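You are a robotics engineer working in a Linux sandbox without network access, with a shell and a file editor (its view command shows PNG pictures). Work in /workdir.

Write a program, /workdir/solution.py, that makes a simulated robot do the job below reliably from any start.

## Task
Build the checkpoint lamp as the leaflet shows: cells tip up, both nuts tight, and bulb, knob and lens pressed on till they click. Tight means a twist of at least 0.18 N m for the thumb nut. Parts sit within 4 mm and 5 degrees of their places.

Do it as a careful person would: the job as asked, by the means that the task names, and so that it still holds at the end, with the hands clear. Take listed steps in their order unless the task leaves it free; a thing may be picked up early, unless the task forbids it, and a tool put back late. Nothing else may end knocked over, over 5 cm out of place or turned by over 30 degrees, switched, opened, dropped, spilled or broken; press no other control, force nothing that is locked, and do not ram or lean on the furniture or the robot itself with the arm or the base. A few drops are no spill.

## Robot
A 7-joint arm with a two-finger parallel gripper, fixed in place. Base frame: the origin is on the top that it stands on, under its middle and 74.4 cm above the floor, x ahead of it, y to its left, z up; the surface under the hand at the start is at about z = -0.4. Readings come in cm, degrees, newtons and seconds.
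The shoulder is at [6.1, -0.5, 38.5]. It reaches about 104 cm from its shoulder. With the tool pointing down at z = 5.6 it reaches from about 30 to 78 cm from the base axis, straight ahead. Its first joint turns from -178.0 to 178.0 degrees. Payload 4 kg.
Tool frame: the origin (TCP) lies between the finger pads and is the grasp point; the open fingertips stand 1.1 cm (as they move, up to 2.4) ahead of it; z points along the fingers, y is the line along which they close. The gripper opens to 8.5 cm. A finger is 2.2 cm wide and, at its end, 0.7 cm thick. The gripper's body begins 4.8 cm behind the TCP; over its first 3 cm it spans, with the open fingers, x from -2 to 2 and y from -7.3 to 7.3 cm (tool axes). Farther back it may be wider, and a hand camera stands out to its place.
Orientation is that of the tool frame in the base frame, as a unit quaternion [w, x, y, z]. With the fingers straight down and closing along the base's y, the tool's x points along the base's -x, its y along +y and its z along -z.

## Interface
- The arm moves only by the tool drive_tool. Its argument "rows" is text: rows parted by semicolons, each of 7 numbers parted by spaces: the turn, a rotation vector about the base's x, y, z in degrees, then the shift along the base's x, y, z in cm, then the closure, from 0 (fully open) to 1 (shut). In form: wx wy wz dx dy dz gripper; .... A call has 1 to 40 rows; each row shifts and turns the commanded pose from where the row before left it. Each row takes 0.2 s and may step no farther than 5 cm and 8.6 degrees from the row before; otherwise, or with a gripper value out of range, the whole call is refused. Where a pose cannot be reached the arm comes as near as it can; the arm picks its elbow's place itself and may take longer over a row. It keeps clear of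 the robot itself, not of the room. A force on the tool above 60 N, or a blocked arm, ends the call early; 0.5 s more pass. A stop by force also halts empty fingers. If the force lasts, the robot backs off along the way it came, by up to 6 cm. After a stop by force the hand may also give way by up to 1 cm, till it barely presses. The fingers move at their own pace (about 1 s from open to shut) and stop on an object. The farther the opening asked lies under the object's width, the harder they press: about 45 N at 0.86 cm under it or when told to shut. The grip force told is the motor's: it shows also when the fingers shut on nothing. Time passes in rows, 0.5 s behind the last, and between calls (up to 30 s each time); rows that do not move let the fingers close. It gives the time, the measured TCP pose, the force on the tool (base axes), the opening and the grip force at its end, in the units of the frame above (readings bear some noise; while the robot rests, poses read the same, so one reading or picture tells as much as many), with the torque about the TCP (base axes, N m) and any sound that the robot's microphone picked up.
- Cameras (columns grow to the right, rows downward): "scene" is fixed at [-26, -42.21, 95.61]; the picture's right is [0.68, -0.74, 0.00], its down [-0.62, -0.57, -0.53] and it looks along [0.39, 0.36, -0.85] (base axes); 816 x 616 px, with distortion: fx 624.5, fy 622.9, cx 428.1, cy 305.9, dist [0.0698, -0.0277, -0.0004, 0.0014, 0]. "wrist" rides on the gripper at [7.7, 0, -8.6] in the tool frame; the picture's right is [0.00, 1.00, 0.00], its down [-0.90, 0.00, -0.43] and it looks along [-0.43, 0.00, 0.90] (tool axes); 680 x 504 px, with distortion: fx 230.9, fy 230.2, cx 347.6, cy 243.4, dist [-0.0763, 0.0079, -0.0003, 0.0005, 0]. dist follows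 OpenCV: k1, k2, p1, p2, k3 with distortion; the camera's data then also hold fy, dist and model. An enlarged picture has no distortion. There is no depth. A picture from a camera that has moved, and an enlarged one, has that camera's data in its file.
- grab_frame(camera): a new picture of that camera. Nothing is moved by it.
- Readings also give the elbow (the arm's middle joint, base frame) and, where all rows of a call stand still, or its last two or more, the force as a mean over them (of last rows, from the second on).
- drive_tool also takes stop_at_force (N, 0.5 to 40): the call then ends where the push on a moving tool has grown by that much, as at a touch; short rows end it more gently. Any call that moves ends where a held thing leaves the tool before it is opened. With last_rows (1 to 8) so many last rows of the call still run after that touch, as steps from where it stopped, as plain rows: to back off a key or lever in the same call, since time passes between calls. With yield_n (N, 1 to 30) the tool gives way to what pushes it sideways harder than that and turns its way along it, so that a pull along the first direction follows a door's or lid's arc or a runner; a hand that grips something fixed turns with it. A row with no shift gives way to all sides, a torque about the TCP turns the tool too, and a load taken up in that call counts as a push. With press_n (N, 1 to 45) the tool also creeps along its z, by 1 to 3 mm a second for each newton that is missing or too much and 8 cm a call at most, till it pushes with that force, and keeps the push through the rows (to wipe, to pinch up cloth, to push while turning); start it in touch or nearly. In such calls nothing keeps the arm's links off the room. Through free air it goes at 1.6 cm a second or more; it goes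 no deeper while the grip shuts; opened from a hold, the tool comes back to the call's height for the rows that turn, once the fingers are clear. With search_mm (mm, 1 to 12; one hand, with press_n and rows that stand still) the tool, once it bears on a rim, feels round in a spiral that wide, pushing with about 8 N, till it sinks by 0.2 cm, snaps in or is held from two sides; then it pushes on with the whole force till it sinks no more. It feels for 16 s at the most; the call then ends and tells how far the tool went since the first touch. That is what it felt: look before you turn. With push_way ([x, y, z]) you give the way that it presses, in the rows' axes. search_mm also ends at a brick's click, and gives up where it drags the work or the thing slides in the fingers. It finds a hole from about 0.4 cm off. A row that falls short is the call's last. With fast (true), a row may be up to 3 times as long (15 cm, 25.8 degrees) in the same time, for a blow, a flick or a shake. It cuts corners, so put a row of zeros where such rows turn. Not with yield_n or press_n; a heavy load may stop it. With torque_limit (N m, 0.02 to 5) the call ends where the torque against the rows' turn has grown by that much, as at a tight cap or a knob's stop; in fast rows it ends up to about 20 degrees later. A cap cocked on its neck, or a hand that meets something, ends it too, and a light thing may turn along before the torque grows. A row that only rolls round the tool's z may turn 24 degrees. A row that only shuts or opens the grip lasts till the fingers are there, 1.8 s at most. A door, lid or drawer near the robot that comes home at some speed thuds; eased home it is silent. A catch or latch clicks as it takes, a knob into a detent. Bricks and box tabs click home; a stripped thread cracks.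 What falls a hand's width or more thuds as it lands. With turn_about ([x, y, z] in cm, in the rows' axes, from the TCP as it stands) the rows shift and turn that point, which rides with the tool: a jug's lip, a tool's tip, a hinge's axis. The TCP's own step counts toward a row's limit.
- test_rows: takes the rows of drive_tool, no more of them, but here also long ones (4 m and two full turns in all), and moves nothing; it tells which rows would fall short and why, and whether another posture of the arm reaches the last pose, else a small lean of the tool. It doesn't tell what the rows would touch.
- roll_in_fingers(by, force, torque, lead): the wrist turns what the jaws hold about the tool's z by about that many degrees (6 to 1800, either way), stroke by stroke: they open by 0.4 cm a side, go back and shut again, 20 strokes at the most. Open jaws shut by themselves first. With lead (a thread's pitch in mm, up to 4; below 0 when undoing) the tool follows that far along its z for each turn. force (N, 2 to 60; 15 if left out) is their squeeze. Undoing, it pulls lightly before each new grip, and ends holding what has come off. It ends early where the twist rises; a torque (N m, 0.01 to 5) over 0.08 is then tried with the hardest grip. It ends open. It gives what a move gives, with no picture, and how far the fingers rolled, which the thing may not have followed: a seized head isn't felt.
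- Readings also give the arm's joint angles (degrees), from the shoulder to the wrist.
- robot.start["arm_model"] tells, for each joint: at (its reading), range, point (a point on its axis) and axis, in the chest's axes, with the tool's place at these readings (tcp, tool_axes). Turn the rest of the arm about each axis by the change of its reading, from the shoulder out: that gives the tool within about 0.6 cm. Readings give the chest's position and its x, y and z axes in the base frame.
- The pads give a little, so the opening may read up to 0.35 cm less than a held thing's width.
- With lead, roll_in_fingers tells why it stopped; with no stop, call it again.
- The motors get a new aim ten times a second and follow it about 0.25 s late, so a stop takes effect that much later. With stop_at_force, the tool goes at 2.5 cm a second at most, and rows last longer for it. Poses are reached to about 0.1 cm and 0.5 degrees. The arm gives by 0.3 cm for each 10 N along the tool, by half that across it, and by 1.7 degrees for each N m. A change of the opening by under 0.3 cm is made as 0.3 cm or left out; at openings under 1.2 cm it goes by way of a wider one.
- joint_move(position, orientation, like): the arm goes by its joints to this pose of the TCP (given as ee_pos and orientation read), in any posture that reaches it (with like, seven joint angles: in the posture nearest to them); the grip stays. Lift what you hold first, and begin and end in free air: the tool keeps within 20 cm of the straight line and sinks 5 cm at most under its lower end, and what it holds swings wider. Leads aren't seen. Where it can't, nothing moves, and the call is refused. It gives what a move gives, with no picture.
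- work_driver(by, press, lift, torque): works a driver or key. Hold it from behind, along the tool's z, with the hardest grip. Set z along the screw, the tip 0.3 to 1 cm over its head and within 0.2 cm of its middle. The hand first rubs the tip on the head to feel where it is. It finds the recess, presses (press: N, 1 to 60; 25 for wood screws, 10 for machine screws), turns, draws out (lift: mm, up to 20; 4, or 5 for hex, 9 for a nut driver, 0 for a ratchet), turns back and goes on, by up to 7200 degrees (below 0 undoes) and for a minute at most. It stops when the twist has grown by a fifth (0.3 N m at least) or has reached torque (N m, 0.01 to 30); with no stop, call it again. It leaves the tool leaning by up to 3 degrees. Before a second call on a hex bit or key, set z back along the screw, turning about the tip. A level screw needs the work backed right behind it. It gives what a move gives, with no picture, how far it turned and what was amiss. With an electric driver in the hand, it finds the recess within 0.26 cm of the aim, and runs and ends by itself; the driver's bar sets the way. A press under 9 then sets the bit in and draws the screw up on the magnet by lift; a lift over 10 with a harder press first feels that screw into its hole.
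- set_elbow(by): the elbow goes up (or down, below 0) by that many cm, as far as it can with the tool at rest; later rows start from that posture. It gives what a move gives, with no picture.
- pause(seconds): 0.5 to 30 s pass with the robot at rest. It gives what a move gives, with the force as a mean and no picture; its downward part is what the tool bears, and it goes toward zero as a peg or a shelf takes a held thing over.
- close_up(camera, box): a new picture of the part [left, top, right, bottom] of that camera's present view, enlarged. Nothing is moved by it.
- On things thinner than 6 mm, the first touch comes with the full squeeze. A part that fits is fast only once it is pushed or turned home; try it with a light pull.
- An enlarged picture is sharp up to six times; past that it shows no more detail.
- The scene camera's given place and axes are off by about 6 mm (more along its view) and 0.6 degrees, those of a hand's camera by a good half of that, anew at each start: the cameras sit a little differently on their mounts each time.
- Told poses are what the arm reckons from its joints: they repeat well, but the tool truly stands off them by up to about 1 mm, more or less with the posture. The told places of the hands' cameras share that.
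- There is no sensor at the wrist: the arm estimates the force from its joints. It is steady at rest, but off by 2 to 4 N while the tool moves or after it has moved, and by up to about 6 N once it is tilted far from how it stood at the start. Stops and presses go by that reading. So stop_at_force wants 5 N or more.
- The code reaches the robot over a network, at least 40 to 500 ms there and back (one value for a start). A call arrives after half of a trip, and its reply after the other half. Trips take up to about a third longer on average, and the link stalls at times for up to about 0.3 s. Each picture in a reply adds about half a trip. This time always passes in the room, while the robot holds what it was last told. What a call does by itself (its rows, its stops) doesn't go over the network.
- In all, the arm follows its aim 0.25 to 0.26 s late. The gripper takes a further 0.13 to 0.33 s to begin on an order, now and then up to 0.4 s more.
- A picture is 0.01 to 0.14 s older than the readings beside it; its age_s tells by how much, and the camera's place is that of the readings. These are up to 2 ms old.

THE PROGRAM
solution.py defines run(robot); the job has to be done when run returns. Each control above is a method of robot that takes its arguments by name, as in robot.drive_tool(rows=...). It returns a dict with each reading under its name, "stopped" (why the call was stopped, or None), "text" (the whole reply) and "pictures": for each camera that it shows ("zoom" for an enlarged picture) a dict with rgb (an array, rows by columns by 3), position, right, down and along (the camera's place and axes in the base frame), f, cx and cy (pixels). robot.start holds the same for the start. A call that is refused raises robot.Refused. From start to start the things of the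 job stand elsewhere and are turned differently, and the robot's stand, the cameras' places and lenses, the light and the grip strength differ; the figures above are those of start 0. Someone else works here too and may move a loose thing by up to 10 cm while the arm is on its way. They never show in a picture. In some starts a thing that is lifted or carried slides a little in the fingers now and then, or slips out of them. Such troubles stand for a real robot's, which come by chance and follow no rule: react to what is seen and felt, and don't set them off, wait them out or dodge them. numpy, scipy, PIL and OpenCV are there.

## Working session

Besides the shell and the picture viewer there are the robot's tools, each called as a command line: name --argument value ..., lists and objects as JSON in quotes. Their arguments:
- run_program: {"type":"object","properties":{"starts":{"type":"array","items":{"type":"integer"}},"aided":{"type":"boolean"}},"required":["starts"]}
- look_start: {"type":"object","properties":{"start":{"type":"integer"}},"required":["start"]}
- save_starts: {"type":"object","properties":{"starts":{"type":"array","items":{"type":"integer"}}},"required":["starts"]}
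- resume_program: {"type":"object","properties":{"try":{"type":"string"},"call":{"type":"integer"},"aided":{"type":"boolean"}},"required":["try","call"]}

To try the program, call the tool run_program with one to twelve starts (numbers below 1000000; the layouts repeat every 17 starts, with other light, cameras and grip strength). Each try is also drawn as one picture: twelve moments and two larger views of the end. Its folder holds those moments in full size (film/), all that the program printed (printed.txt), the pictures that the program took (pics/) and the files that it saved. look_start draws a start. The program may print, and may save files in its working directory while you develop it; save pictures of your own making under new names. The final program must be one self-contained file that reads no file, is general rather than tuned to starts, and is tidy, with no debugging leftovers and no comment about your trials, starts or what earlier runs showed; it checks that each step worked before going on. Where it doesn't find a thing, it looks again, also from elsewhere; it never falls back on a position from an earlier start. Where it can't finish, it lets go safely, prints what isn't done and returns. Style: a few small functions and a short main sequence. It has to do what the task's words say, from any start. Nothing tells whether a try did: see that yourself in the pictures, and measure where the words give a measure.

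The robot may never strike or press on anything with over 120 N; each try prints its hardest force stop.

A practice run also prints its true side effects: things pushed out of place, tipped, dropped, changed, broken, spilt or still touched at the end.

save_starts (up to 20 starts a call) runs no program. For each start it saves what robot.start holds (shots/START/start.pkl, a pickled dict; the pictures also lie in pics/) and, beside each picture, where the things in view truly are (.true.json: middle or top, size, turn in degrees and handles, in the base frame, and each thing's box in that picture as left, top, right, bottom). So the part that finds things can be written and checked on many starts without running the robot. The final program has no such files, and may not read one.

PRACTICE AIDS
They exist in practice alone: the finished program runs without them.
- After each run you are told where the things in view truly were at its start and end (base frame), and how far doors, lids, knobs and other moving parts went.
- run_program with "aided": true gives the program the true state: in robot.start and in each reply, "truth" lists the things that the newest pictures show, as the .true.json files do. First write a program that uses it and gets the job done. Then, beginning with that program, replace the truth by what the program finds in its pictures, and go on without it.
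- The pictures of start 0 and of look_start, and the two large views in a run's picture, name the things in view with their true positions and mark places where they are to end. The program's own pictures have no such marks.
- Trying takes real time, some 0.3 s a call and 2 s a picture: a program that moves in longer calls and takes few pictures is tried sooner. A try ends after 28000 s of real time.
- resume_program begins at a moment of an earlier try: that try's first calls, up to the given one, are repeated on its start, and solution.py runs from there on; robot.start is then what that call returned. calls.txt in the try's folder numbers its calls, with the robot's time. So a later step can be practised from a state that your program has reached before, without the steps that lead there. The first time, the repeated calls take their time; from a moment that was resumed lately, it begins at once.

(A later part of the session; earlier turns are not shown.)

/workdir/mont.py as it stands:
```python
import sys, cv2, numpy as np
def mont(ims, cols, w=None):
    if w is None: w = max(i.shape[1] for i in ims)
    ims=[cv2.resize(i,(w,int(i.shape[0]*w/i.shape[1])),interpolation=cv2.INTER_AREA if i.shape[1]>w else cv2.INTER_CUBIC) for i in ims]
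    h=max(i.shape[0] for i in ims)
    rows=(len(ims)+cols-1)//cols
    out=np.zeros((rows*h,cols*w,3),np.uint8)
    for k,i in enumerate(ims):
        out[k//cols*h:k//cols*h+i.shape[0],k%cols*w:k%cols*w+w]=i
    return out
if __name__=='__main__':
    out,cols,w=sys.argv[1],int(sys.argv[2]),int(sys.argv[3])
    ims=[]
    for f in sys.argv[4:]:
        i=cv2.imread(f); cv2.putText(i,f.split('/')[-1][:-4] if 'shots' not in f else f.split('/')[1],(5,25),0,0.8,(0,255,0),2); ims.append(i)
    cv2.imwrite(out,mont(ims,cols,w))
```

View /workdir/m.png

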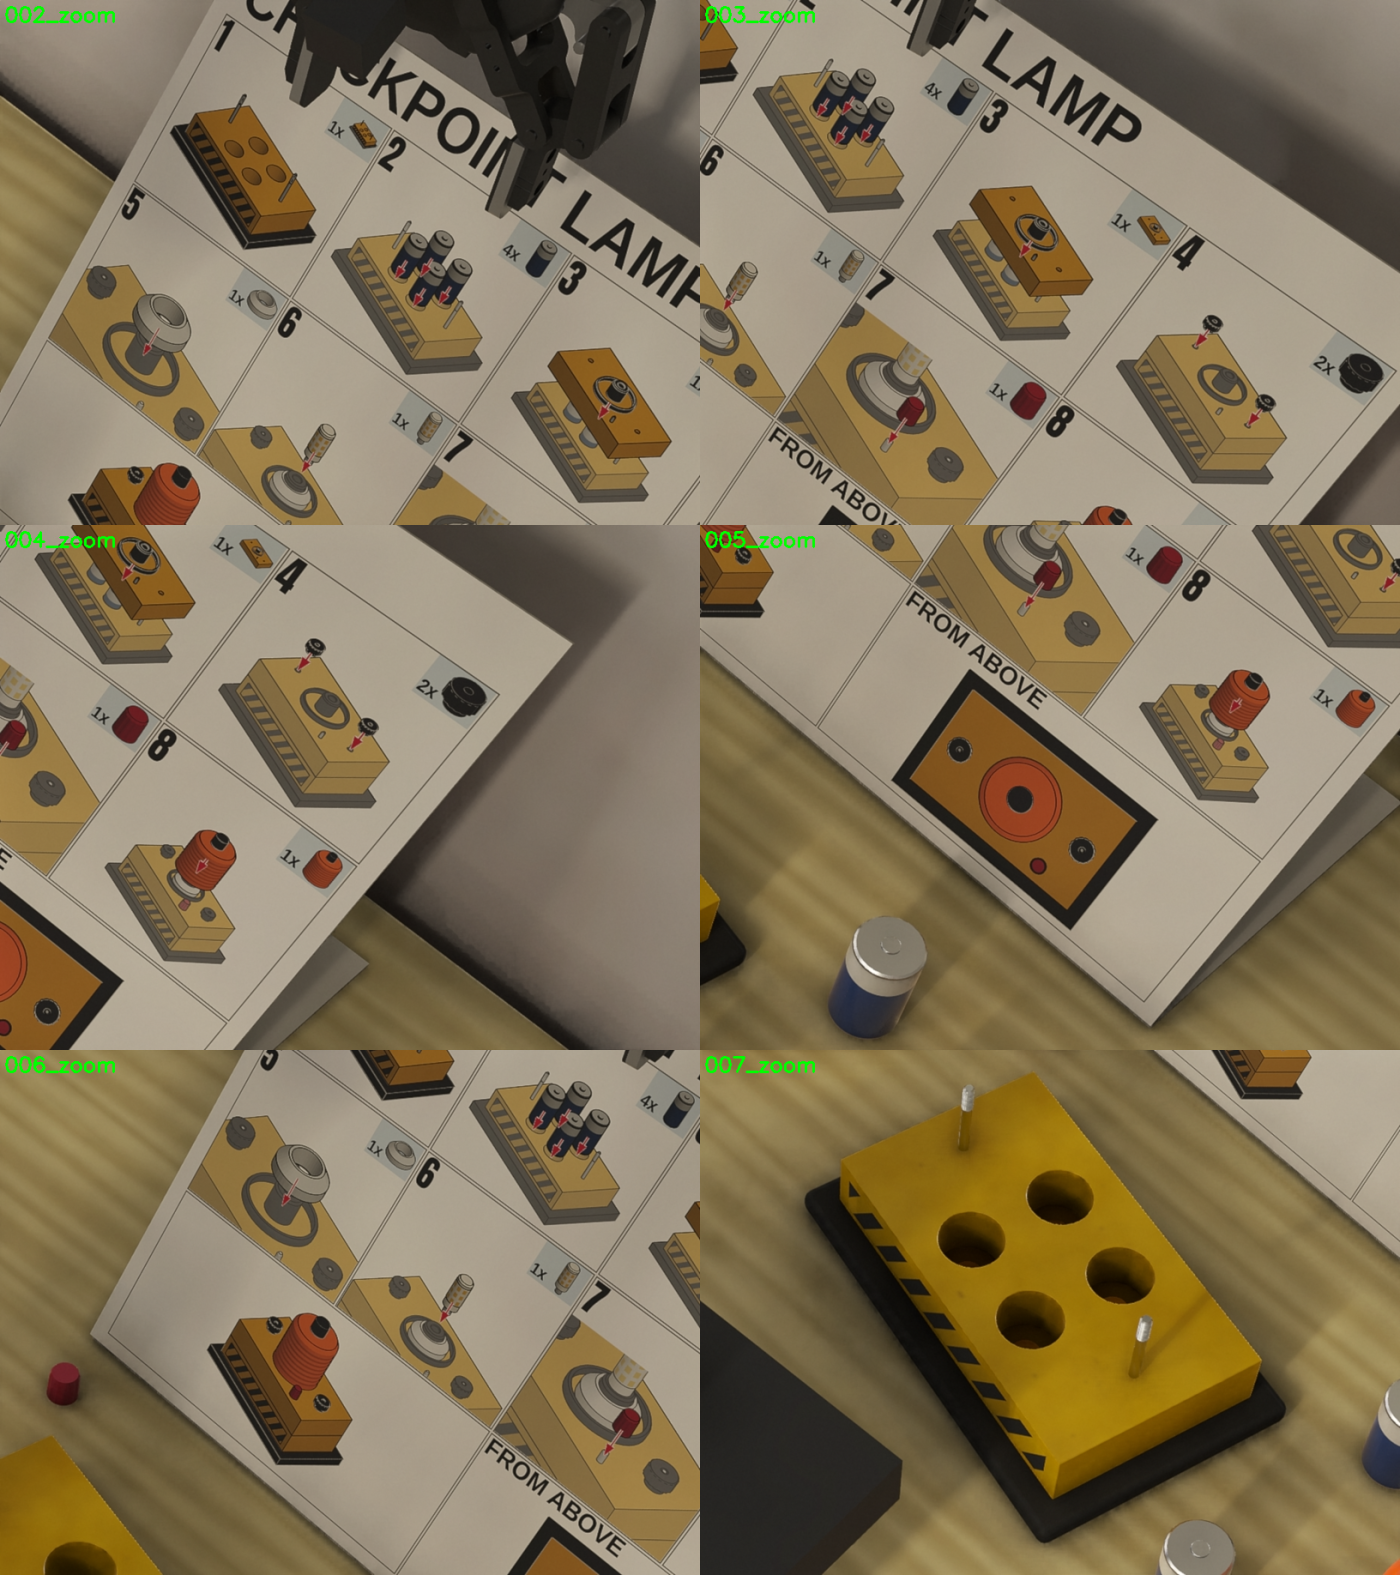

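View /workdir/m2.png

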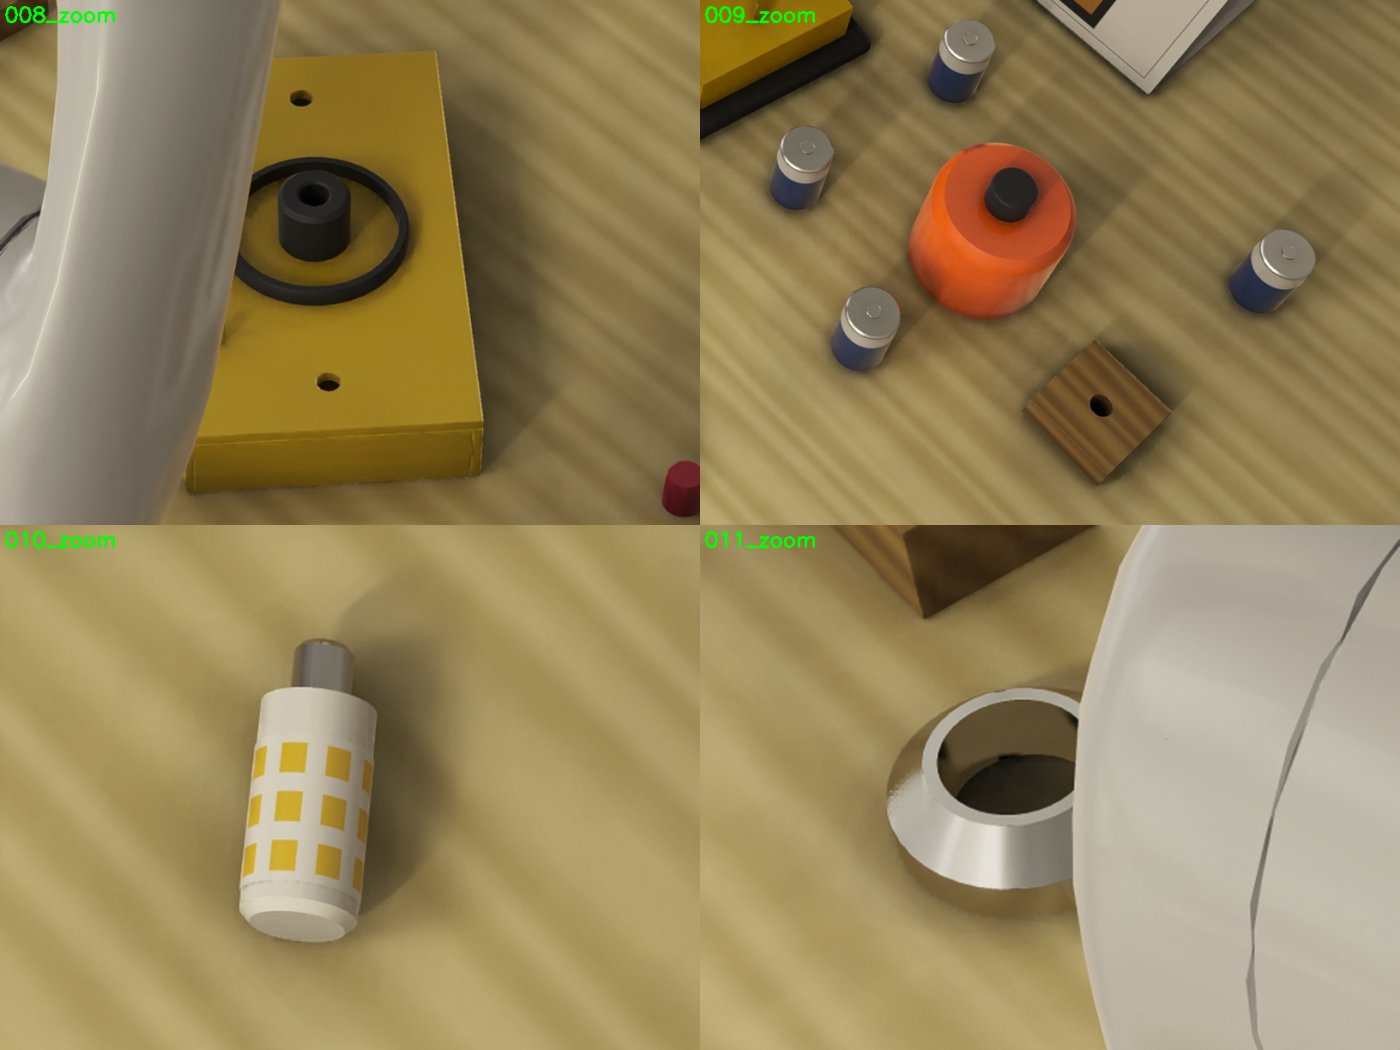

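```bash
cd /workdir; python3 mont.py m.png 2 816 shots/{1,2,3,4,5,6}/pics/000_scene.png; python3 mont.py m2.png 2 816 shots/{7,8,9,10,11,12}/pics/000_scene.png;python3 mont.py m3.png 2 816 shots/{13,14,15,16}/pics/000_scene.png
python3 - <<'E'
import json,pickle
for s in range(17):
    d={}
    for c in ('scene','wrist'):
        for t in json.load(open(f'shots/{s}/pics/000_{c}.true.json'))['things']:
            d[(t['name'],tuple(t['centre']))]=t
    st=pickle.load(open(f'shots/{s}/start.pkl','rb'))
    print('---',s,st['ee_pos'],st['orientation'],st['joint angles'], st['pictures']['scene']['position'], st['chest position'])
    for k in sorted(d):
        t=d[k]; print('  ',t['name'],t['centre'],t['size'],t['yaw'],t['tilt'],t['foot_top_z'], {k:v for k,v in t.items() if k not in('name','centre','size','yaw','tilt','foot_top_z','box')} or '')
E
```

```text
--- 0 [50.66, -11.68, 28.55] [0.0, 0.001, 1.0, 0.0] [13.1, 31.5, 42.9, 95.2, -23.6, 62.7, -143.6] [-26.   -42.21  95.61] [0.0, 0.0, 38.48]
   amber lens [23.9, -34.7, 4.3] [8.2, 8.2, 9.4] 117.0 0 [-0.4, 9.0] 
   lamp base [27.7, -8.7, 4.3] [22.6, 14.1, 9.4] -108.0 0 [-0.4, 9.0] 
   lamp cell [14.2, -32.8, 2.4] [3.1, 3.1, 5.7] -26.0 0 [-0.4, 5.3] 
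   lamp cell [19.9, -23.8, 2.4] [3.1, 3.1, 5.7] -54.0 0 [-0.4, 5.3] 
   lamp cell [32.6, -26.6, 2.4] [3.1, 3.1, 5.7] 71.0 0 [-0.4, 5.3] 
   lamp cell [33.2, -48.2, 2.4] [3.1, 3.1, 5.7] -16.0 0 [-0.4, 5.3] 
   lamp cover [39.9, 19.9, 2.3] [19.7, 11.3, 5.4] -133.0 0 [-0.4, 5.1] 
   leaflet [51.9, -17.6, 12.4] [40.4, 18.5, 25.5] -97.0 0 [-0.4, 25.1] 
   plug-in bulb [1.6, -27.9, 0.6] [2.1, 2.1, 5.1] 34.0 90 [-0.4, 1.7] 
   reflector ring [20.6, 35.7, 0.5] [5.3, 5.3, 1.7] 48.0 0 [-0.4, 1.3] 
   switch knob [41.6, 2.4, 0.4] [1.6, 1.6, 1.6] -164.0 0 [-0.4, 1.2] 
--- 1 [53.45, -9.86, 34.35] [0.0, 0.0, 1.0, 0.0] [17.8, 32.0, 48.8, 84.5, -24.4, 74.6, -146.7] [  1.23 -43.58  95.07] [0.01, 0.01, 38.5]
   amber lens [14.8, -27.6, 4.3] [8.1, 8.1, 9.3] 7.0 0 [-0.3, 9.0] 
   lamp base [35.7, 0.7, 4.3] [22.3, 14.0, 9.3] 76.0 0 [-0.3, 9.0] 
   lamp cell [27.2, -20.4, 2.5] [3.1, 3.1, 5.6] -128.0 0 [-0.3, 5.3] 
   lamp cell [37.9, -16.0, 2.5] [3.1, 3.1, 5.6] -156.0 0 [-0.3, 5.3] 
   lamp cell [43.6, -16.9, 2.5] [3.1, 3.1, 5.6] -148.0 0 [-0.3, 5.3] 
   lamp cell [48.1, -26.7, 2.5] [3.1, 3.1, 5.6] 176.0 0 [-0.3, 5.3] 
   lamp cover [39.4, 37.3, 2.4] [19.5, 11.2, 5.4] 164.0 0 [-0.3, 5.1] 
   leaflet [57.9, 6.7, 12.5] [40.7, 18.7, 25.7] -89.0 0 [-0.3, 25.4] 
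   plug-in bulb [29.9, -29.0, 0.7] [2.0, 2.0, 5.0] -10.0 90 [-0.3, 1.7] 
   reflector ring [12.2, 44.4, 0.5] [5.2, 5.2, 1.7] 137.0 0 [-0.3, 1.4] 
   switch knob [32.2, 16.9, 0.5] [1.5, 1.5, 1.6] 16.0 0 [-0.3, 1.3] 
   thumb nut [14.4, 12.7, 0.4] [2.5, 2.5, 1.5] 160.0 0 [-0.3, 1.2] 
   thumb nut [20.6, 14.3, 0.4] [2.5, 2.5, 1.5] -8.0 0 [-0.3, 1.2] 
--- 2 [48.83, -23.84, 35.42] [0.0, 0.0, 1.0, 0.0] [-12.2, 28.1, 27.3, 81.6, -13.0, 73.4, -139.6] [-49.19   0.59 117.61] [-0.01, -0.0, 38.47]
   amber lens [53.1, -40.4, 4.0] [8.2, 8.2, 9.3] -45.0 0 [-0.7, 8.7] 
   bulb block [66.4, -24.1, 0.4] [5.6, 5.6, 2.1] -43.0 0 [-0.7, 1.4] 
   lamp base [39.2, 0.2, 4.0] [22.4, 14.0, 9.3] -32.0 0 [-0.7, 8.7] 
   lamp cell [51.3, 8.8, 2.1] [3.1, 3.1, 5.6] -135.0 0 [-0.7, 5.0] 
   lamp cell [56.2, 3.4, 2.1] [3.1, 3.1, 5.6] 15.0 0 [-0.7, 5.0] 
   lamp cell [60.9, -1.1, 2.1] [3.1, 3.1, 5.6] 14.0 0 [-0.7, 5.0] 
   lamp cell [62.1, -17.7, 2.1] [3.1, 3.1, 5.6] -68.0 0 [-0.7, 5.0] 
   lamp cover [25.0, 34.1, 2.0] [19.6, 11.2, 5.4] -21.0 0 [-0.7, 4.7] 
   plug-in bulb [54.0, -17.5, 0.4] [2.1, 2.1, 5.0] -94.0 90 [-0.7, 1.4] 
   reflector ring [7.6, 28.7, 0.2] [5.2, 5.2, 1.7] -136.0 0 [-0.7, 1.0] 
   switch knob [37.2, 23.5, 0.1] [1.5, 1.5, 1.6] 77.0 0 [-0.7, 0.9] 
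   thumb nut [16.0, 3.8, 0.1] [2.5, 2.5, 1.5] 87.0 0 [-0.7, 0.8] 
   thumb nut [42.1, 17.6, 0.1] [2.5, 2.5, 1.5] -166.0 0 [-0.7, 0.8] 
--- 3 [43.3, 16.92, 29.34] [-0.001, 0.003, 1.0, 0.0] [-2.7, 25.6, -37.8, 102.1, 18.0, 58.5, 137.9] [-10.93 113.2   74.78] [0.02, -0.0, 38.47]
   amber lens [49.7, 0.8, 4.4] [8.4, 8.4, 9.6] 75.0 0 [-0.4, 9.2] 
   bulb block [30.5, 0.5, 2.5] [5.8, 5.8, 2.1] -87.0 90 [-0.4, 5.4] 
   lamp base [35.7, 35.0, 4.4] [23.1, 14.5, 9.6] 94.0 0 [-0.4, 9.2] 
   lamp cell [21.4, 17.1, 2.5] [3.2, 3.2, 5.8] -147.0 0 [-0.4, 5.4] 
   lamp cell [21.6, 0.3, 2.5] [3.2, 3.2, 5.8] -160.0 0 [-0.4, 5.4] 
   lamp cell [22.6, 9.0, 2.5] [3.2, 3.2, 5.8] -100.0 0 [-0.4, 5.4] 
   lamp cell [39.3, 11.8, 2.5] [3.2, 3.2, 5.8] 90.0 0 [-0.4, 5.4] 
   lamp cover [41.7, 72.5, 2.4] [20.2, 11.6, 5.6] 114.0 0 [-0.4, 5.2] 
   leaflet [57.1, 34.1, 13.5] [44.0, 20.2, 27.8] -88.0 0 [-0.4, 27.4] 
   plug-in bulb [28.3, 18.1, 0.7] [2.1, 2.1, 5.2] 20.0 90 [-0.4, 1.7] 
   reflector ring [16.6, 65.0, 0.5] [5.4, 5.4, 1.7] 166.0 0 [-0.4, 1.3] 
   switch knob [19.5, 40.4, 0.4] [1.6, 1.6, 1.6] -49.0 0 [-0.4, 1.2] 
   thumb nut [14.4, 42.8, 0.4] [2.6, 2.6, 1.5] -53.0 0 [-0.4, 1.1] 
   thumb nut [36.5, 51.4, 0.4] [2.6, 2.6, 1.5] 12.0 0 [-0.4, 1.1] 
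--- 4 [10.85, -53.19, 25.16] [0.0, 0.001, 1.0, 0.0] [-81.9, 38.2, 5.2, 81.3, -3.6, 60.8, -92.3] [ -2.49  69.09 112.8 ] [-0.0, 0.0, 38.49]
   amber lens [32.0, -59.3, 4.3] [8.7, 8.7, 9.9] 93.0 0 [-0.7, 9.2] 
   bulb block [18.2, -52.8, 0.4] [6.0, 6.0, 2.2] -105.0 180 [-0.7, 1.5] 
   lamp base [28.4, -16.5, 4.3] [23.8, 14.9, 9.9] -104.0 0 [-0.7, 9.2] 
   lamp cell [0.5, -35.8, 2.3] [3.3, 3.3, 6.0] 174.0 0 [-0.7, 5.3] 
   lamp cell [13.0, -47.4, 2.3] [3.3, 3.3, 6.0] 160.0 0 [-0.7, 5.3] 
   lamp cell [21.4, -38.3, 2.3] [3.3, 3.3, 6.0] -130.0 0 [-0.7, 5.3] 
   lamp cell [29.8, -34.1, 2.3] [3.3, 3.3, 6.0] 46.0 0 [-0.7, 5.3] 
   lamp cover [41.9, 6.1, 2.2] [20.8, 11.9, 5.8] -105.0 0 [-0.7, 5.1] 
   plug-in bulb [13.7, -40.5, 0.4] [2.2, 2.2, 5.4] -16.0 90 [-0.7, 1.5] 
   reflector ring [39.1, 24.0, 0.2] [5.6, 5.6, 1.8] -110.0 0 [-0.7, 1.1] 
   switch knob [51.2, 7.9, 0.1] [1.6, 1.6, 1.7] 127.0 0 [-0.7, 1.0] 
   thumb nut [25.7, 12.0, 0.1] [2.7, 2.7, 1.6] -83.0 0 [-0.7, 0.9] 
   thumb nut [28.4, 21.8, 0.1] [2.7, 2.7, 1.6] 87.0 0 [-0.7, 0.9] 
--- 5 [53.93, 7.05, 31.57] [0.001, -0.001, 1.0, 0.001] [-24.5, 40.6, -58.5, 85.2, 35.2, 73.9, 142.5] [-37.69  75.3  158.96] [0.01, -0.01, 38.49]
   amber lens [44.2, -27.6, 4.1] [8.6, 8.6, 9.8] -13.0 0 [-0.8, 9.0] 
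   lamp base [35.2, 4.3, 4.1] [23.5, 14.7, 9.8] -87.0 0 [-0.8, 9.0] 
   lamp cell [23.0, -28.7, 2.1] [3.2, 3.2, 5.9] -167.0 0 [-0.8, 5.1] 
   lamp cell [28.2, -45.9, 2.1] [3.2, 3.2, 5.9] -71.0 0 [-0.8, 5.1] 
   lamp cell [30.0, -14.8, 2.1] [3.2, 3.2, 5.9] 12.0 0 [-0.8, 5.1] 
   lamp cell [34.9, -26.8, 2.1] [3.2, 3.2, 5.9] -178.0 0 [-0.8, 5.1] 
   lamp cover [37.2, 34.2, 2.0] [20.6, 11.8, 5.7] 8.0 0 [-0.8, 4.8] 
   leaflet [57.5, 4.3, 13.5] [45.4, 20.8, 28.7] -82.0 0 [-0.8, 27.8] 
   plug-in bulb [35.5, -15.5, 0.2] [2.2, 2.2, 5.3] 76.0 90 [-0.8, 1.3] 
   reflector ring [11.3, 37.8, 0.0] [5.5, 5.5, 1.8] -124.0 0 [-0.8, 0.9] 
   switch knob [22.5, 1.1, 0.0] [1.6, 1.6, 1.7] 75.0 0 [-0.8, 0.8] 
   thumb nut [16.4, 4.2, -0.1] [2.6, 2.6, 1.6] -8.0 0 [-0.8, 0.7] 
   thumb nut [35.8, 21.7, -0.1] [2.6, 2.6, 1.6] 78.0 0 [-0.8, 0.7] 
--- 6 [51.59, 17.04, 35.14] [0.0, 0.0, 1.0, 0.001] [-6.4, 33.8, -45.7, 80.8, 24.3, 75.4, 139.5] [-37.16  98.19  74.37] [-0.01, -0.0, 38.47]
   amber lens [42.1, 4.6, 3.9] [8.3, 8.3, 9.5] 163.0 0 [-0.8, 8.6] 
   bulb block [31.0, -2.0, 0.2] [5.7, 5.7, 2.1] -87.0 0 [-0.8, 1.2] 
   lamp base [35.2, 31.2, 3.9] [22.7, 14.2, 9.5] 107.0 0 [-0.8, 8.6] 
   lamp cell [13.5, 27.1, 2.0] [3.1, 3.1, 5.7] 14.0 0 [-0.8, 4.9] 
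   lamp cell [15.7, 20.4, 2.0] [3.1, 3.1, 5.7] 84.0 0 [-0.8, 4.9] 
   lamp cell [21.0, 7.4, 2.0] [3.1, 3.1, 5.7] 84.0 0 [-0.8, 4.9] 
   lamp cell [52.3, 7.4, 2.0] [3.1, 3.1, 5.7] 112.0 0 [-0.8, 4.9] 
   lamp cover [43.7, 71.0, 1.9] [19.9, 11.3, 5.5] 138.0 0 [-0.8, 4.6] 
   leaflet [57.6, 35.6, 13.3] [44.7, 20.5, 28.3] -90.0 0 [-0.8, 27.4] 
   plug-in bulb [45.3, -12.2, 0.2] [2.1, 2.1, 5.1] 80.0 90 [-0.8, 1.2] 
   reflector ring [14.1, 70.1, 0.0] [5.3, 5.3, 1.7] -51.0 0 [-0.8, 0.9] 
   switch knob [24.5, 51.0, 0.0] [1.6, 1.6, 1.6] 31.0 0 [-0.8, 0.8] 
   thumb nut [17.4, 44.2, -0.1] [2.6, 2.6, 1.5] -69.0 0 [-0.8, 0.7] 
   thumb nut [21.9, 57.5, -0.1] [2.6, 2.6, 1.5] -130.0 0 [-0.8, 0.7] 
--- 7 [50.65, -19.65, 34.9] [0.0, 0.0, 1.0, 0.0] [-1.1, 29.4, 36.7, 82.9, -17.9, 73.6, -140.6] [-29.2   52.33  86.1 ] [0.01, 0.01, 38.49]
   amber lens [30.7, -25.4, 4.1] [8.6, 8.6, 9.9] -42.0 0 [-0.8, 9.1] 
   lamp base [31.7, -3.6, 4.1] [23.7, 14.8, 9.9] 93.0 0 [-0.8, 9.1] 
   lamp cell [8.1, -26.6, 2.2] [3.3, 3.3, 5.9] 15.0 0 [-0.8, 5.2] 
   lamp cell [18.0, -18.6, 2.2] [3.3, 3.3, 5.9] 67.0 0 [-0.8, 5.2] 
   lamp cell [24.1, -47.7, 2.2] [3.3, 3.3, 5.9] 130.0 0 [-0.8, 5.2] 
   lamp cell [38.3, -40.8, 2.2] [3.3, 3.3, 5.9] -31.0 0 [-0.8, 5.2] 
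   lamp cover [39.2, 31.5, 2.1] [20.7, 11.8, 5.7] 76.0 0 [-0.8, 4.9] 
   leaflet [54.1, -5.4, 13.4] [45.0, 20.6, 28.4] -94.0 0 [-0.8, 27.6] 
   plug-in bulb [13.1, -34.8, 0.3] [2.2, 2.2, 5.3] -88.0 90 [-0.8, 1.4] 
   reflector ring [21.9, 26.8, 0.1] [5.5, 5.5, 1.8] -119.0 0 [-0.8, 1.0] 
   switch knob [21.4, 16.8, 0.1] [1.6, 1.6, 1.7] 32.0 0 [-0.8, 0.9] 
   thumb nut [25.3, 41.2, 0.0] [2.7, 2.7, 1.6] 173.0 0 [-0.8, 0.8] 
--- 8 [54.38, 0.07, 26.74] [0.001, 0.0, 1.0, 0.0] [-32.4, 44.0, -57.1, 89.8, 39.1, 67.9, 147.4] [-77.77 145.58 129.19] [0.0, -0.02, 38.47]
   amber lens [30.2, -33.5, 4.5] [8.3, 8.3, 9.4] 20.0 0 [-0.2, 9.2] 
   lamp base [28.6, -10.1, 4.5] [22.7, 14.2, 9.4] -89.0 0 [-0.2, 9.2] 
   lamp cell [17.8, -41.6, 2.6] [3.1, 3.1, 5.7] 66.0 0 [-0.2, 5.5] 
   lamp cell [19.0, -33.6, 2.6] [3.1, 3.1, 5.7] 177.0 0 [-0.2, 5.5] 
   lamp cell [44.0, -14.3, 2.6] [3.1, 3.1, 5.7] 14.0 0 [-0.2, 5.5] 
   lamp cover [39.3, 18.5, 2.5] [19.8, 11.3, 5.5] -93.0 0 [-0.2, 5.3] 
   leaflet [57.3, -10.5, 12.5] [40.1, 18.4, 25.4] -91.0 0 [-0.2, 25.1] 
   plug-in bulb [23.5, -50.6, 0.8] [2.1, 2.1, 5.1] 96.0 90 [-0.2, 1.9] 
   reflector ring [18.0, 21.2, 0.6] [5.3, 5.3, 1.7] -58.0 0 [-0.2, 1.5] 
   switch knob [19.8, 6.6, 0.6] [1.6, 1.6, 1.6] 22.0 0 [-0.2, 1.4] 
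   thumb nut [20.0, 29.1, 0.5] [2.6, 2.6, 1.5] -35.0 0 [-0.2, 1.3] 
   thumb nut [40.4, -1.8, 0.5] [2.6, 2.6, 1.5] 94.0 0 [-0.2, 1.3] 
--- 9 [45.17, 8.53, 35.56] [0.0, -0.001, 1.0, 0.0] [-20.7, 21.3, -44.9, 96.8, 16.0, 68.5, 151.9] [  1.35  83.25 116.74] [0.02, -0.0, 38.47]
   amber lens [17.7, -14.6, 4.3] [8.5, 8.5, 9.7] -127.0 0 [-0.6, 9.1] 
   lamp base [31.2, 4.7, 4.3] [23.2, 14.5, 9.7] -104.0 0 [-0.6, 9.1] 
   lamp cell [-1.5, -16.7, 2.3] [3.2, 3.2, 5.8] 61.0 0 [-0.6, 5.3] 
   lamp cell [22.1, -38.4, 2.3] [3.2, 3.2, 5.8] 99.0 0 [-0.6, 5.3] 
   lamp cell [37.3, -19.6, 2.3] [3.2, 3.2, 5.8] -20.0 0 [-0.6, 5.3] 
   lamp cell [41.8, -28.3, 2.3] [3.2, 3.2, 5.8] 53.0 0 [-0.6, 5.3] 
   lamp cover [45.8, 26.7, 2.2] [20.3, 11.6, 5.6] -103.0 0 [-0.6, 5.0] 
   leaflet [58.1, -2.7, 13.0] [43.1, 19.8, 27.2] -105.0 0 [-0.6, 26.6] 
   plug-in bulb [35.3, -26.1, 0.5] [2.1, 2.1, 5.2] 125.0 90 [-0.6, 1.5] 
   reflector ring [25.6, 40.6, 0.3] [5.4, 5.4, 1.7] 168.0 0 [-0.6, 1.2] 
   switch knob [16.8, 20.4, 0.2] [1.6, 1.6, 1.6] 122.0 0 [-0.6, 1.1] 
   thumb nut [25.0, 28.4, 0.2] [2.6, 2.6, 1.5] 78.0 0 [-0.6, 1.0] 
   thumb nut [42.8, 5.7, 0.2] [2.6, 2.6, 1.5] 14.0 0 [-0.6, 1.0] 
--- 10 [48.17, 14.67, 27.6] [0.0, -0.001, 1.0, 0.0] [-9.2, 33.3, -43.3, 96.7, 25.7, 60.3, 137.6] [-32.35  75.28  76.4 ] [-0.01, -0.01, 38.49]
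   amber lens [39.4, 7.9, 4.8] [8.5, 8.5, 9.7] -176.0 0 [-0.1, 9.6] 
   bulb block [30.7, -9.4, 1.0] [5.8, 5.8, 2.1] -89.0 0 [-0.1, 2.0] 
   lamp base [29.7, 27.3, 4.8] [23.2, 14.5, 9.7] -28.0 0 [-0.1, 9.6] 
   lamp cell [22.9, 3.3, 2.8] [3.2, 3.2, 5.8] 107.0 0 [-0.1, 5.8] 
   lamp cell [26.4, 11.2, 2.8] [3.2, 3.2, 5.8] -127.0 0 [-0.1, 5.8] 
   lamp cell [31.1, 0.8, 2.8] [3.2, 3.2, 5.8] -58.0 0 [-0.1, 5.8] 
   lamp cell [47.5, -11.8, 2.8] [3.2, 3.2, 5.8] -81.0 0 [-0.1, 5.8] 
   lamp cover [37.1, 53.8, 2.7] [20.3, 11.6, 5.6] -89.0 0 [-0.1, 5.5] 
   leaflet [58.4, 28.7, 12.9] [41.2, 18.9, 26.0] -88.0 0 [-0.1, 25.9] 
   plug-in bulb [42.9, -2.1, 1.0] [2.1, 2.1, 5.2] 64.0 90 [-0.1, 2.0] 
   reflector ring [16.6, 52.3, 0.8] [5.4, 5.4, 1.7] 30.0 0 [-0.1, 1.7] 
   switch knob [24.9, 53.9, 0.7] [1.6, 1.6, 1.6] -151.0 0 [-0.1, 1.6] 
   thumb nut [26.9, 44.9, 0.7] [2.6, 2.6, 1.5] -78.0 0 [-0.1, 1.5] 
   thumb nut [48.6, 59.3, 0.7] [2.6, 2.6, 1.5] 76.0 0 [-0.1, 1.5] 
--- 11 [46.12, -9.48, 34.8] [0.0, 0.0, 1.0, 0.0] [23.0, 21.7, 50.6, 98.2, -17.9, 68.6, -147.7] [-31.91  75.43  77.08] [0.01, -0.0, 38.49]
   amber lens [40.4, -9.0, 4.7] [8.5, 8.5, 9.7] 95.0 0 [-0.2, 9.5] 
   bulb block [37.7, -24.6, 0.9] [5.8, 5.8, 2.1] -76.0 0 [-0.2, 1.9] 
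   lamp base [34.3, 10.2, 4.7] [23.3, 14.6, 9.7] 82.0 0 [-0.2, 9.5] 
   lamp cell [27.4, -20.3, 2.7] [3.2, 3.2, 5.9] -114.0 0 [-0.2, 5.7] 
   lamp cell [37.6, -39.0, 2.7] [3.2, 3.2, 5.9] 37.0 0 [-0.2, 5.7] 
   lamp cell [52.3, -29.8, 2.7] [3.2, 3.2, 5.9] -61.0 0 [-0.2, 5.7] 
   lamp cover [29.6, 49.0, 2.6] [20.4, 11.6, 5.6] 93.0 0 [-0.2, 5.4] 
   leaflet [56.7, 17.5, 13.7] [44.1, 20.2, 27.9] -76.0 0 [-0.2, 27.7] 
   plug-in bulb [26.9, -13.1, 0.9] [2.1, 2.1, 5.2] 132.0 90 [-0.2, 1.9] 
   reflector ring [4.0, 47.0, 0.7] [5.4, 5.4, 1.7] 155.0 0 [-0.2, 1.6] 
   switch knob [16.3, 31.6, 0.6] [1.6, 1.6, 1.6] 173.0 0 [-0.2, 1.5] 
   thumb nut [24.9, 29.9, 0.6] [2.6, 2.6, 1.6] -119.0 0 [-0.2, 1.4] 
   thumb nut [38.5, 28.8, 0.6] [2.6, 2.6, 1.6] -177.0 0 [-0.2, 1.4] 
--- 12 [17.0, -45.33, 33.12] [0.0, 0.0, 1.0, 0.0] [-75.5, 25.0, 1.5, 88.5, -0.7, 66.5, -102.9] [ 9.21 73.44 74.12] [0.02, -0.01, 38.47]
   amber lens [27.9, -40.7, 4.7] [8.5, 8.5, 9.7] -13.0 0 [-0.1, 9.6] 
   bulb block [17.5, -49.3, 0.9] [5.8, 5.8, 2.1] -102.0 0 [-0.1, 2.0] 
   lamp base [32.4, -14.7, 4.7] [23.3, 14.5, 9.7] -96.0 0 [-0.1, 9.6] 
   lamp cell [15.1, -26.6, 2.8] [3.2, 3.2, 5.8] 157.0 0 [-0.1, 5.7] 
   lamp cell [17.5, -20.6, 2.8] [3.2, 3.2, 5.8] -11.0 0 [-0.1, 5.7] 
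   lamp cell [18.9, -37.2, 2.8] [3.2, 3.2, 5.8] -162.0 0 [-0.1, 5.7] 
   lamp cell [36.6, -48.5, 2.8] [3.2, 3.2, 5.8] -148.0 0 [-0.1, 5.7] 
   lamp cover [43.0, 20.1, 2.7] [20.3, 11.6, 5.6] -22.0 0 [-0.1, 5.5] 
   plug-in bulb [2.4, -27.0, 0.9] [2.1, 2.1, 5.2] 123.0 90 [-0.1, 2.0] 
   reflector ring [15.9, 25.5, 0.7] [5.4, 5.4, 1.7] -36.0 0 [-0.1, 1.6] 
   switch knob [24.7, 21.0, 0.7] [1.6, 1.6, 1.6] 0.0 0 [-0.1, 1.5] 
   thumb nut [17.3, -13.9, 0.6] [2.6, 2.6, 1.6] 91.0 0 [-0.1, 1.4] 
   thumb nut [35.1, 6.5, 0.6] [2.6, 2.6, 1.6] 164.0 0 [-0.1, 1.4] 
--- 13 [42.58, 11.46, 35.78] [0.0, 0.0, 1.0, 0.0] [-18.5, 19.0, -47.1, 99.5, 14.9, 67.9, 147.2] [-43.09  79.02 103.17] [-0.01, 0.01, 38.47]
   amber lens [37.8, -10.1, 4.8] [8.6, 8.6, 9.8] 164.0 0 [-0.1, 9.8] 
   lamp base [25.5, 12.6, 4.8] [23.6, 14.8, 9.8] -95.0 0 [-0.1, 9.8] 
   lamp cell [10.4, -25.4, 2.9] [3.2, 3.2, 5.9] 81.0 0 [-0.1, 5.9] 
   lamp cell [16.7, -31.0, 2.9] [3.2, 3.2, 5.9] -29.0 0 [-0.1, 5.9] 
   lamp cell [23.8, -4.9, 2.9] [3.2, 3.2, 5.9] 18.0 0 [-0.1, 5.9] 
   lamp cell [28.8, -10.5, 2.9] [3.2, 3.2, 5.9] 164.0 0 [-0.1, 5.9] 
   lamp cover [33.8, 37.2, 2.8] [20.7, 11.8, 5.7] -89.0 0 [-0.1, 5.6] 
   leaflet [54.8, 6.8, 12.3] [39.3, 18.0, 24.9] -90.0 0 [-0.1, 24.8] 
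   plug-in bulb [38.6, -27.3, 1.0] [2.2, 2.2, 5.3] 110.0 90 [-0.1, 2.1] 
   reflector ring [16.0, 42.3, 0.8] [5.5, 5.5, 1.8] -14.0 0 [-0.1, 1.7] 
   switch knob [49.6, 33.3, 0.7] [1.6, 1.6, 1.7] 117.0 0 [-0.1, 1.6] 
   thumb nut [6.8, 32.4, 0.7] [2.7, 2.7, 1.6] -60.0 0 [-0.1, 1.5] 
   thumb nut [22.1, 30.9, 0.7] [2.7, 2.7, 1.6] -119.0 0 [-0.1, 1.5] 
--- 14 [20.99, -40.96, 31.5] [0.0, 0.0, 1.0, 0.0] [-66.7, 22.1, 4.8, 96.3, -2.1, 61.5, -107.9] [28.31 89.71 88.2 ] [-0.01, 0.01, 38.49]
   amber lens [3.7, -39.0, 4.3] [8.4, 8.4, 9.6] -34.0 0 [-0.5, 9.1] 
   lamp base [16.7, -23.1, 4.3] [23.0, 14.4, 9.6] 52.0 0 [-0.5, 9.1] 
   lamp cell [-12.0, -41.8, 2.4] [3.2, 3.2, 5.8] 114.0 0 [-0.5, 5.3] 
   lamp cell [-7.2, -44.9, 2.4] [3.2, 3.2, 5.8] 160.0 0 [-0.5, 5.3] 
   lamp cell [-4.9, -24.9, 2.4] [3.2, 3.2, 5.8] -68.0 0 [-0.5, 5.3] 
   lamp cell [8.7, -60.9, 2.4] [3.2, 3.2, 5.8] -104.0 0 [-0.5, 5.3] 
   lamp cover [39.9, -12.3, 2.3] [20.1, 11.5, 5.6] -38.0 0 [-0.5, 5.1] 
   leaflet [35.2, -46.0, 12.9] [42.5, 19.5, 26.8] -130.0 0 [-0.5, 26.4] 
   plug-in bulb [9.2, -69.6, 0.6] [2.1, 2.1, 5.2] -73.0 90 [-0.5, 1.6] 
   reflector ring [33.3, 12.9, 0.4] [5.4, 5.4, 1.7] -114.0 0 [-0.5, 1.2] 
   switch knob [5.3, -18.2, 0.3] [1.6, 1.6, 1.6] -4.0 0 [-0.5, 1.2] 
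   thumb nut [26.0, -31.1, 0.3] [2.6, 2.6, 1.5] -5.0 0 [-0.5, 1.1] 
   thumb nut [45.2, 1.3, 0.3] [2.6, 2.6, 1.5] 91.0 0 [-0.5, 1.1] 
--- 15 [53.21, -10.58, 24.87] [0.0, 0.0, 1.0, 0.0] [15.2, 38.1, 45.3, 93.7, -30.1, 61.1, -141.0] [ 69.73   8.47 103.03] [0.0, -0.01, 38.49]
   amber lens [62.7, 18.5, 4.4] [8.2, 8.2, 9.4] -24.0 0 [-0.3, 9.1] 
   lamp base [40.0, 27.7, 4.4] [22.5, 14.0, 9.4] 10.0 0 [-0.3, 9.1] 
   lamp cell [50.3, 42.4, 2.5] [3.1, 3.1, 5.6] -52.0 0 [-0.3, 5.3] 
   lamp cell [63.7, 42.1, 2.5] [3.1, 3.1, 5.6] 124.0 0 [-0.3, 5.3] 
   lamp cell [63.8, 52.4, 2.5] [3.1, 3.1, 5.6] 140.0 0 [-0.3, 5.3] 
   lamp cell [74.2, 40.4, 2.5] [3.1, 3.1, 5.6] 70.0 0 [-0.3, 5.3] 
   lamp cover [12.2, 36.1, 2.4] [19.6, 11.2, 5.4] 5.0 0 [-0.3, 5.1] 
   plug-in bulb [58.1, 29.5, 0.7] [2.1, 2.1, 5.1] 59.0 90 [-0.3, 1.8] 
   reflector ring [16.2, 21.9, 0.5] [5.2, 5.2, 1.7] 165.0 0 [-0.3, 1.4] 
   switch knob [43.3, 43.2, 0.5] [1.6, 1.6, 1.6] 59.0 0 [-0.3, 1.3] 
   thumb nut [-4.1, 29.7, 0.4] [2.5, 2.5, 1.5] 117.0 0 [-0.3, 1.2] 
   thumb nut [37.4, 10.3, 0.4] [2.5, 2.5, 1.5] 165.0 0 [-0.3, 1.2] 
--- 16 [47.11, -35.15, 24.33] [0.0, 0.0, 1.0, 0.0] [-36.1, 39.5, 8.0, 80.5, -5.8, 60.4, -134.8] [-10.11  70.86  62.55] [-0.01, -0.02, 38.48]
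   amber lens [36.6, -25.3, 3.8] [8.3, 8.3, 9.5] 77.0 0 [-1.0, 8.6] 
   bulb block [28.1, -38.9, 0.1] [5.7, 5.7, 2.1] -93.0 0 [-1.0, 1.1] 
   lamp base [31.2, -0.9, 3.8] [22.8, 14.3, 9.5] -81.0 0 [-1.0, 8.6] 
   lamp cell [25.3, -28.3, 1.9] [3.1, 3.1, 5.7] 8.0 0 [-1.0, 4.8] 
   lamp cell [31.4, -46.7, 1.9] [3.1, 3.1, 5.7] 2.0 0 [-1.0, 4.8] 
   lamp cell [49.6, -30.6, 1.9] [3.1, 3.1, 5.7] 171.0 0 [-1.0, 4.8] 
   lamp cover [39.5, 25.6, 1.8] [20.0, 11.4, 5.5] -93.0 0 [-1.0, 4.6] 
   leaflet [58.7, -4.3, 11.8] [40.3, 18.5, 25.5] -93.0 0 [-1.0, 24.5] 
   plug-in bulb [18.3, -22.4, 0.1] [2.1, 2.1, 5.1] -39.0 90 [-1.0, 1.1] 
   reflector ring [16.8, 29.3, -0.1] [5.3, 5.3, 1.7] -68.0 0 [-1.0, 0.8] 
   switch knob [44.6, -7.1, -0.1] [1.6, 1.6, 1.6] 144.0 0 [-1.0, 0.7] 
   thumb nut [28.2, 26.7, -0.2] [2.6, 2.6, 1.5] -12.0 0 [-1.0, 0.6] 
   thumb nut [28.8, 18.9, -0.2] [2.6, 2.6, 1.5] -17.0 0 [-1.0, 0.6] 
```

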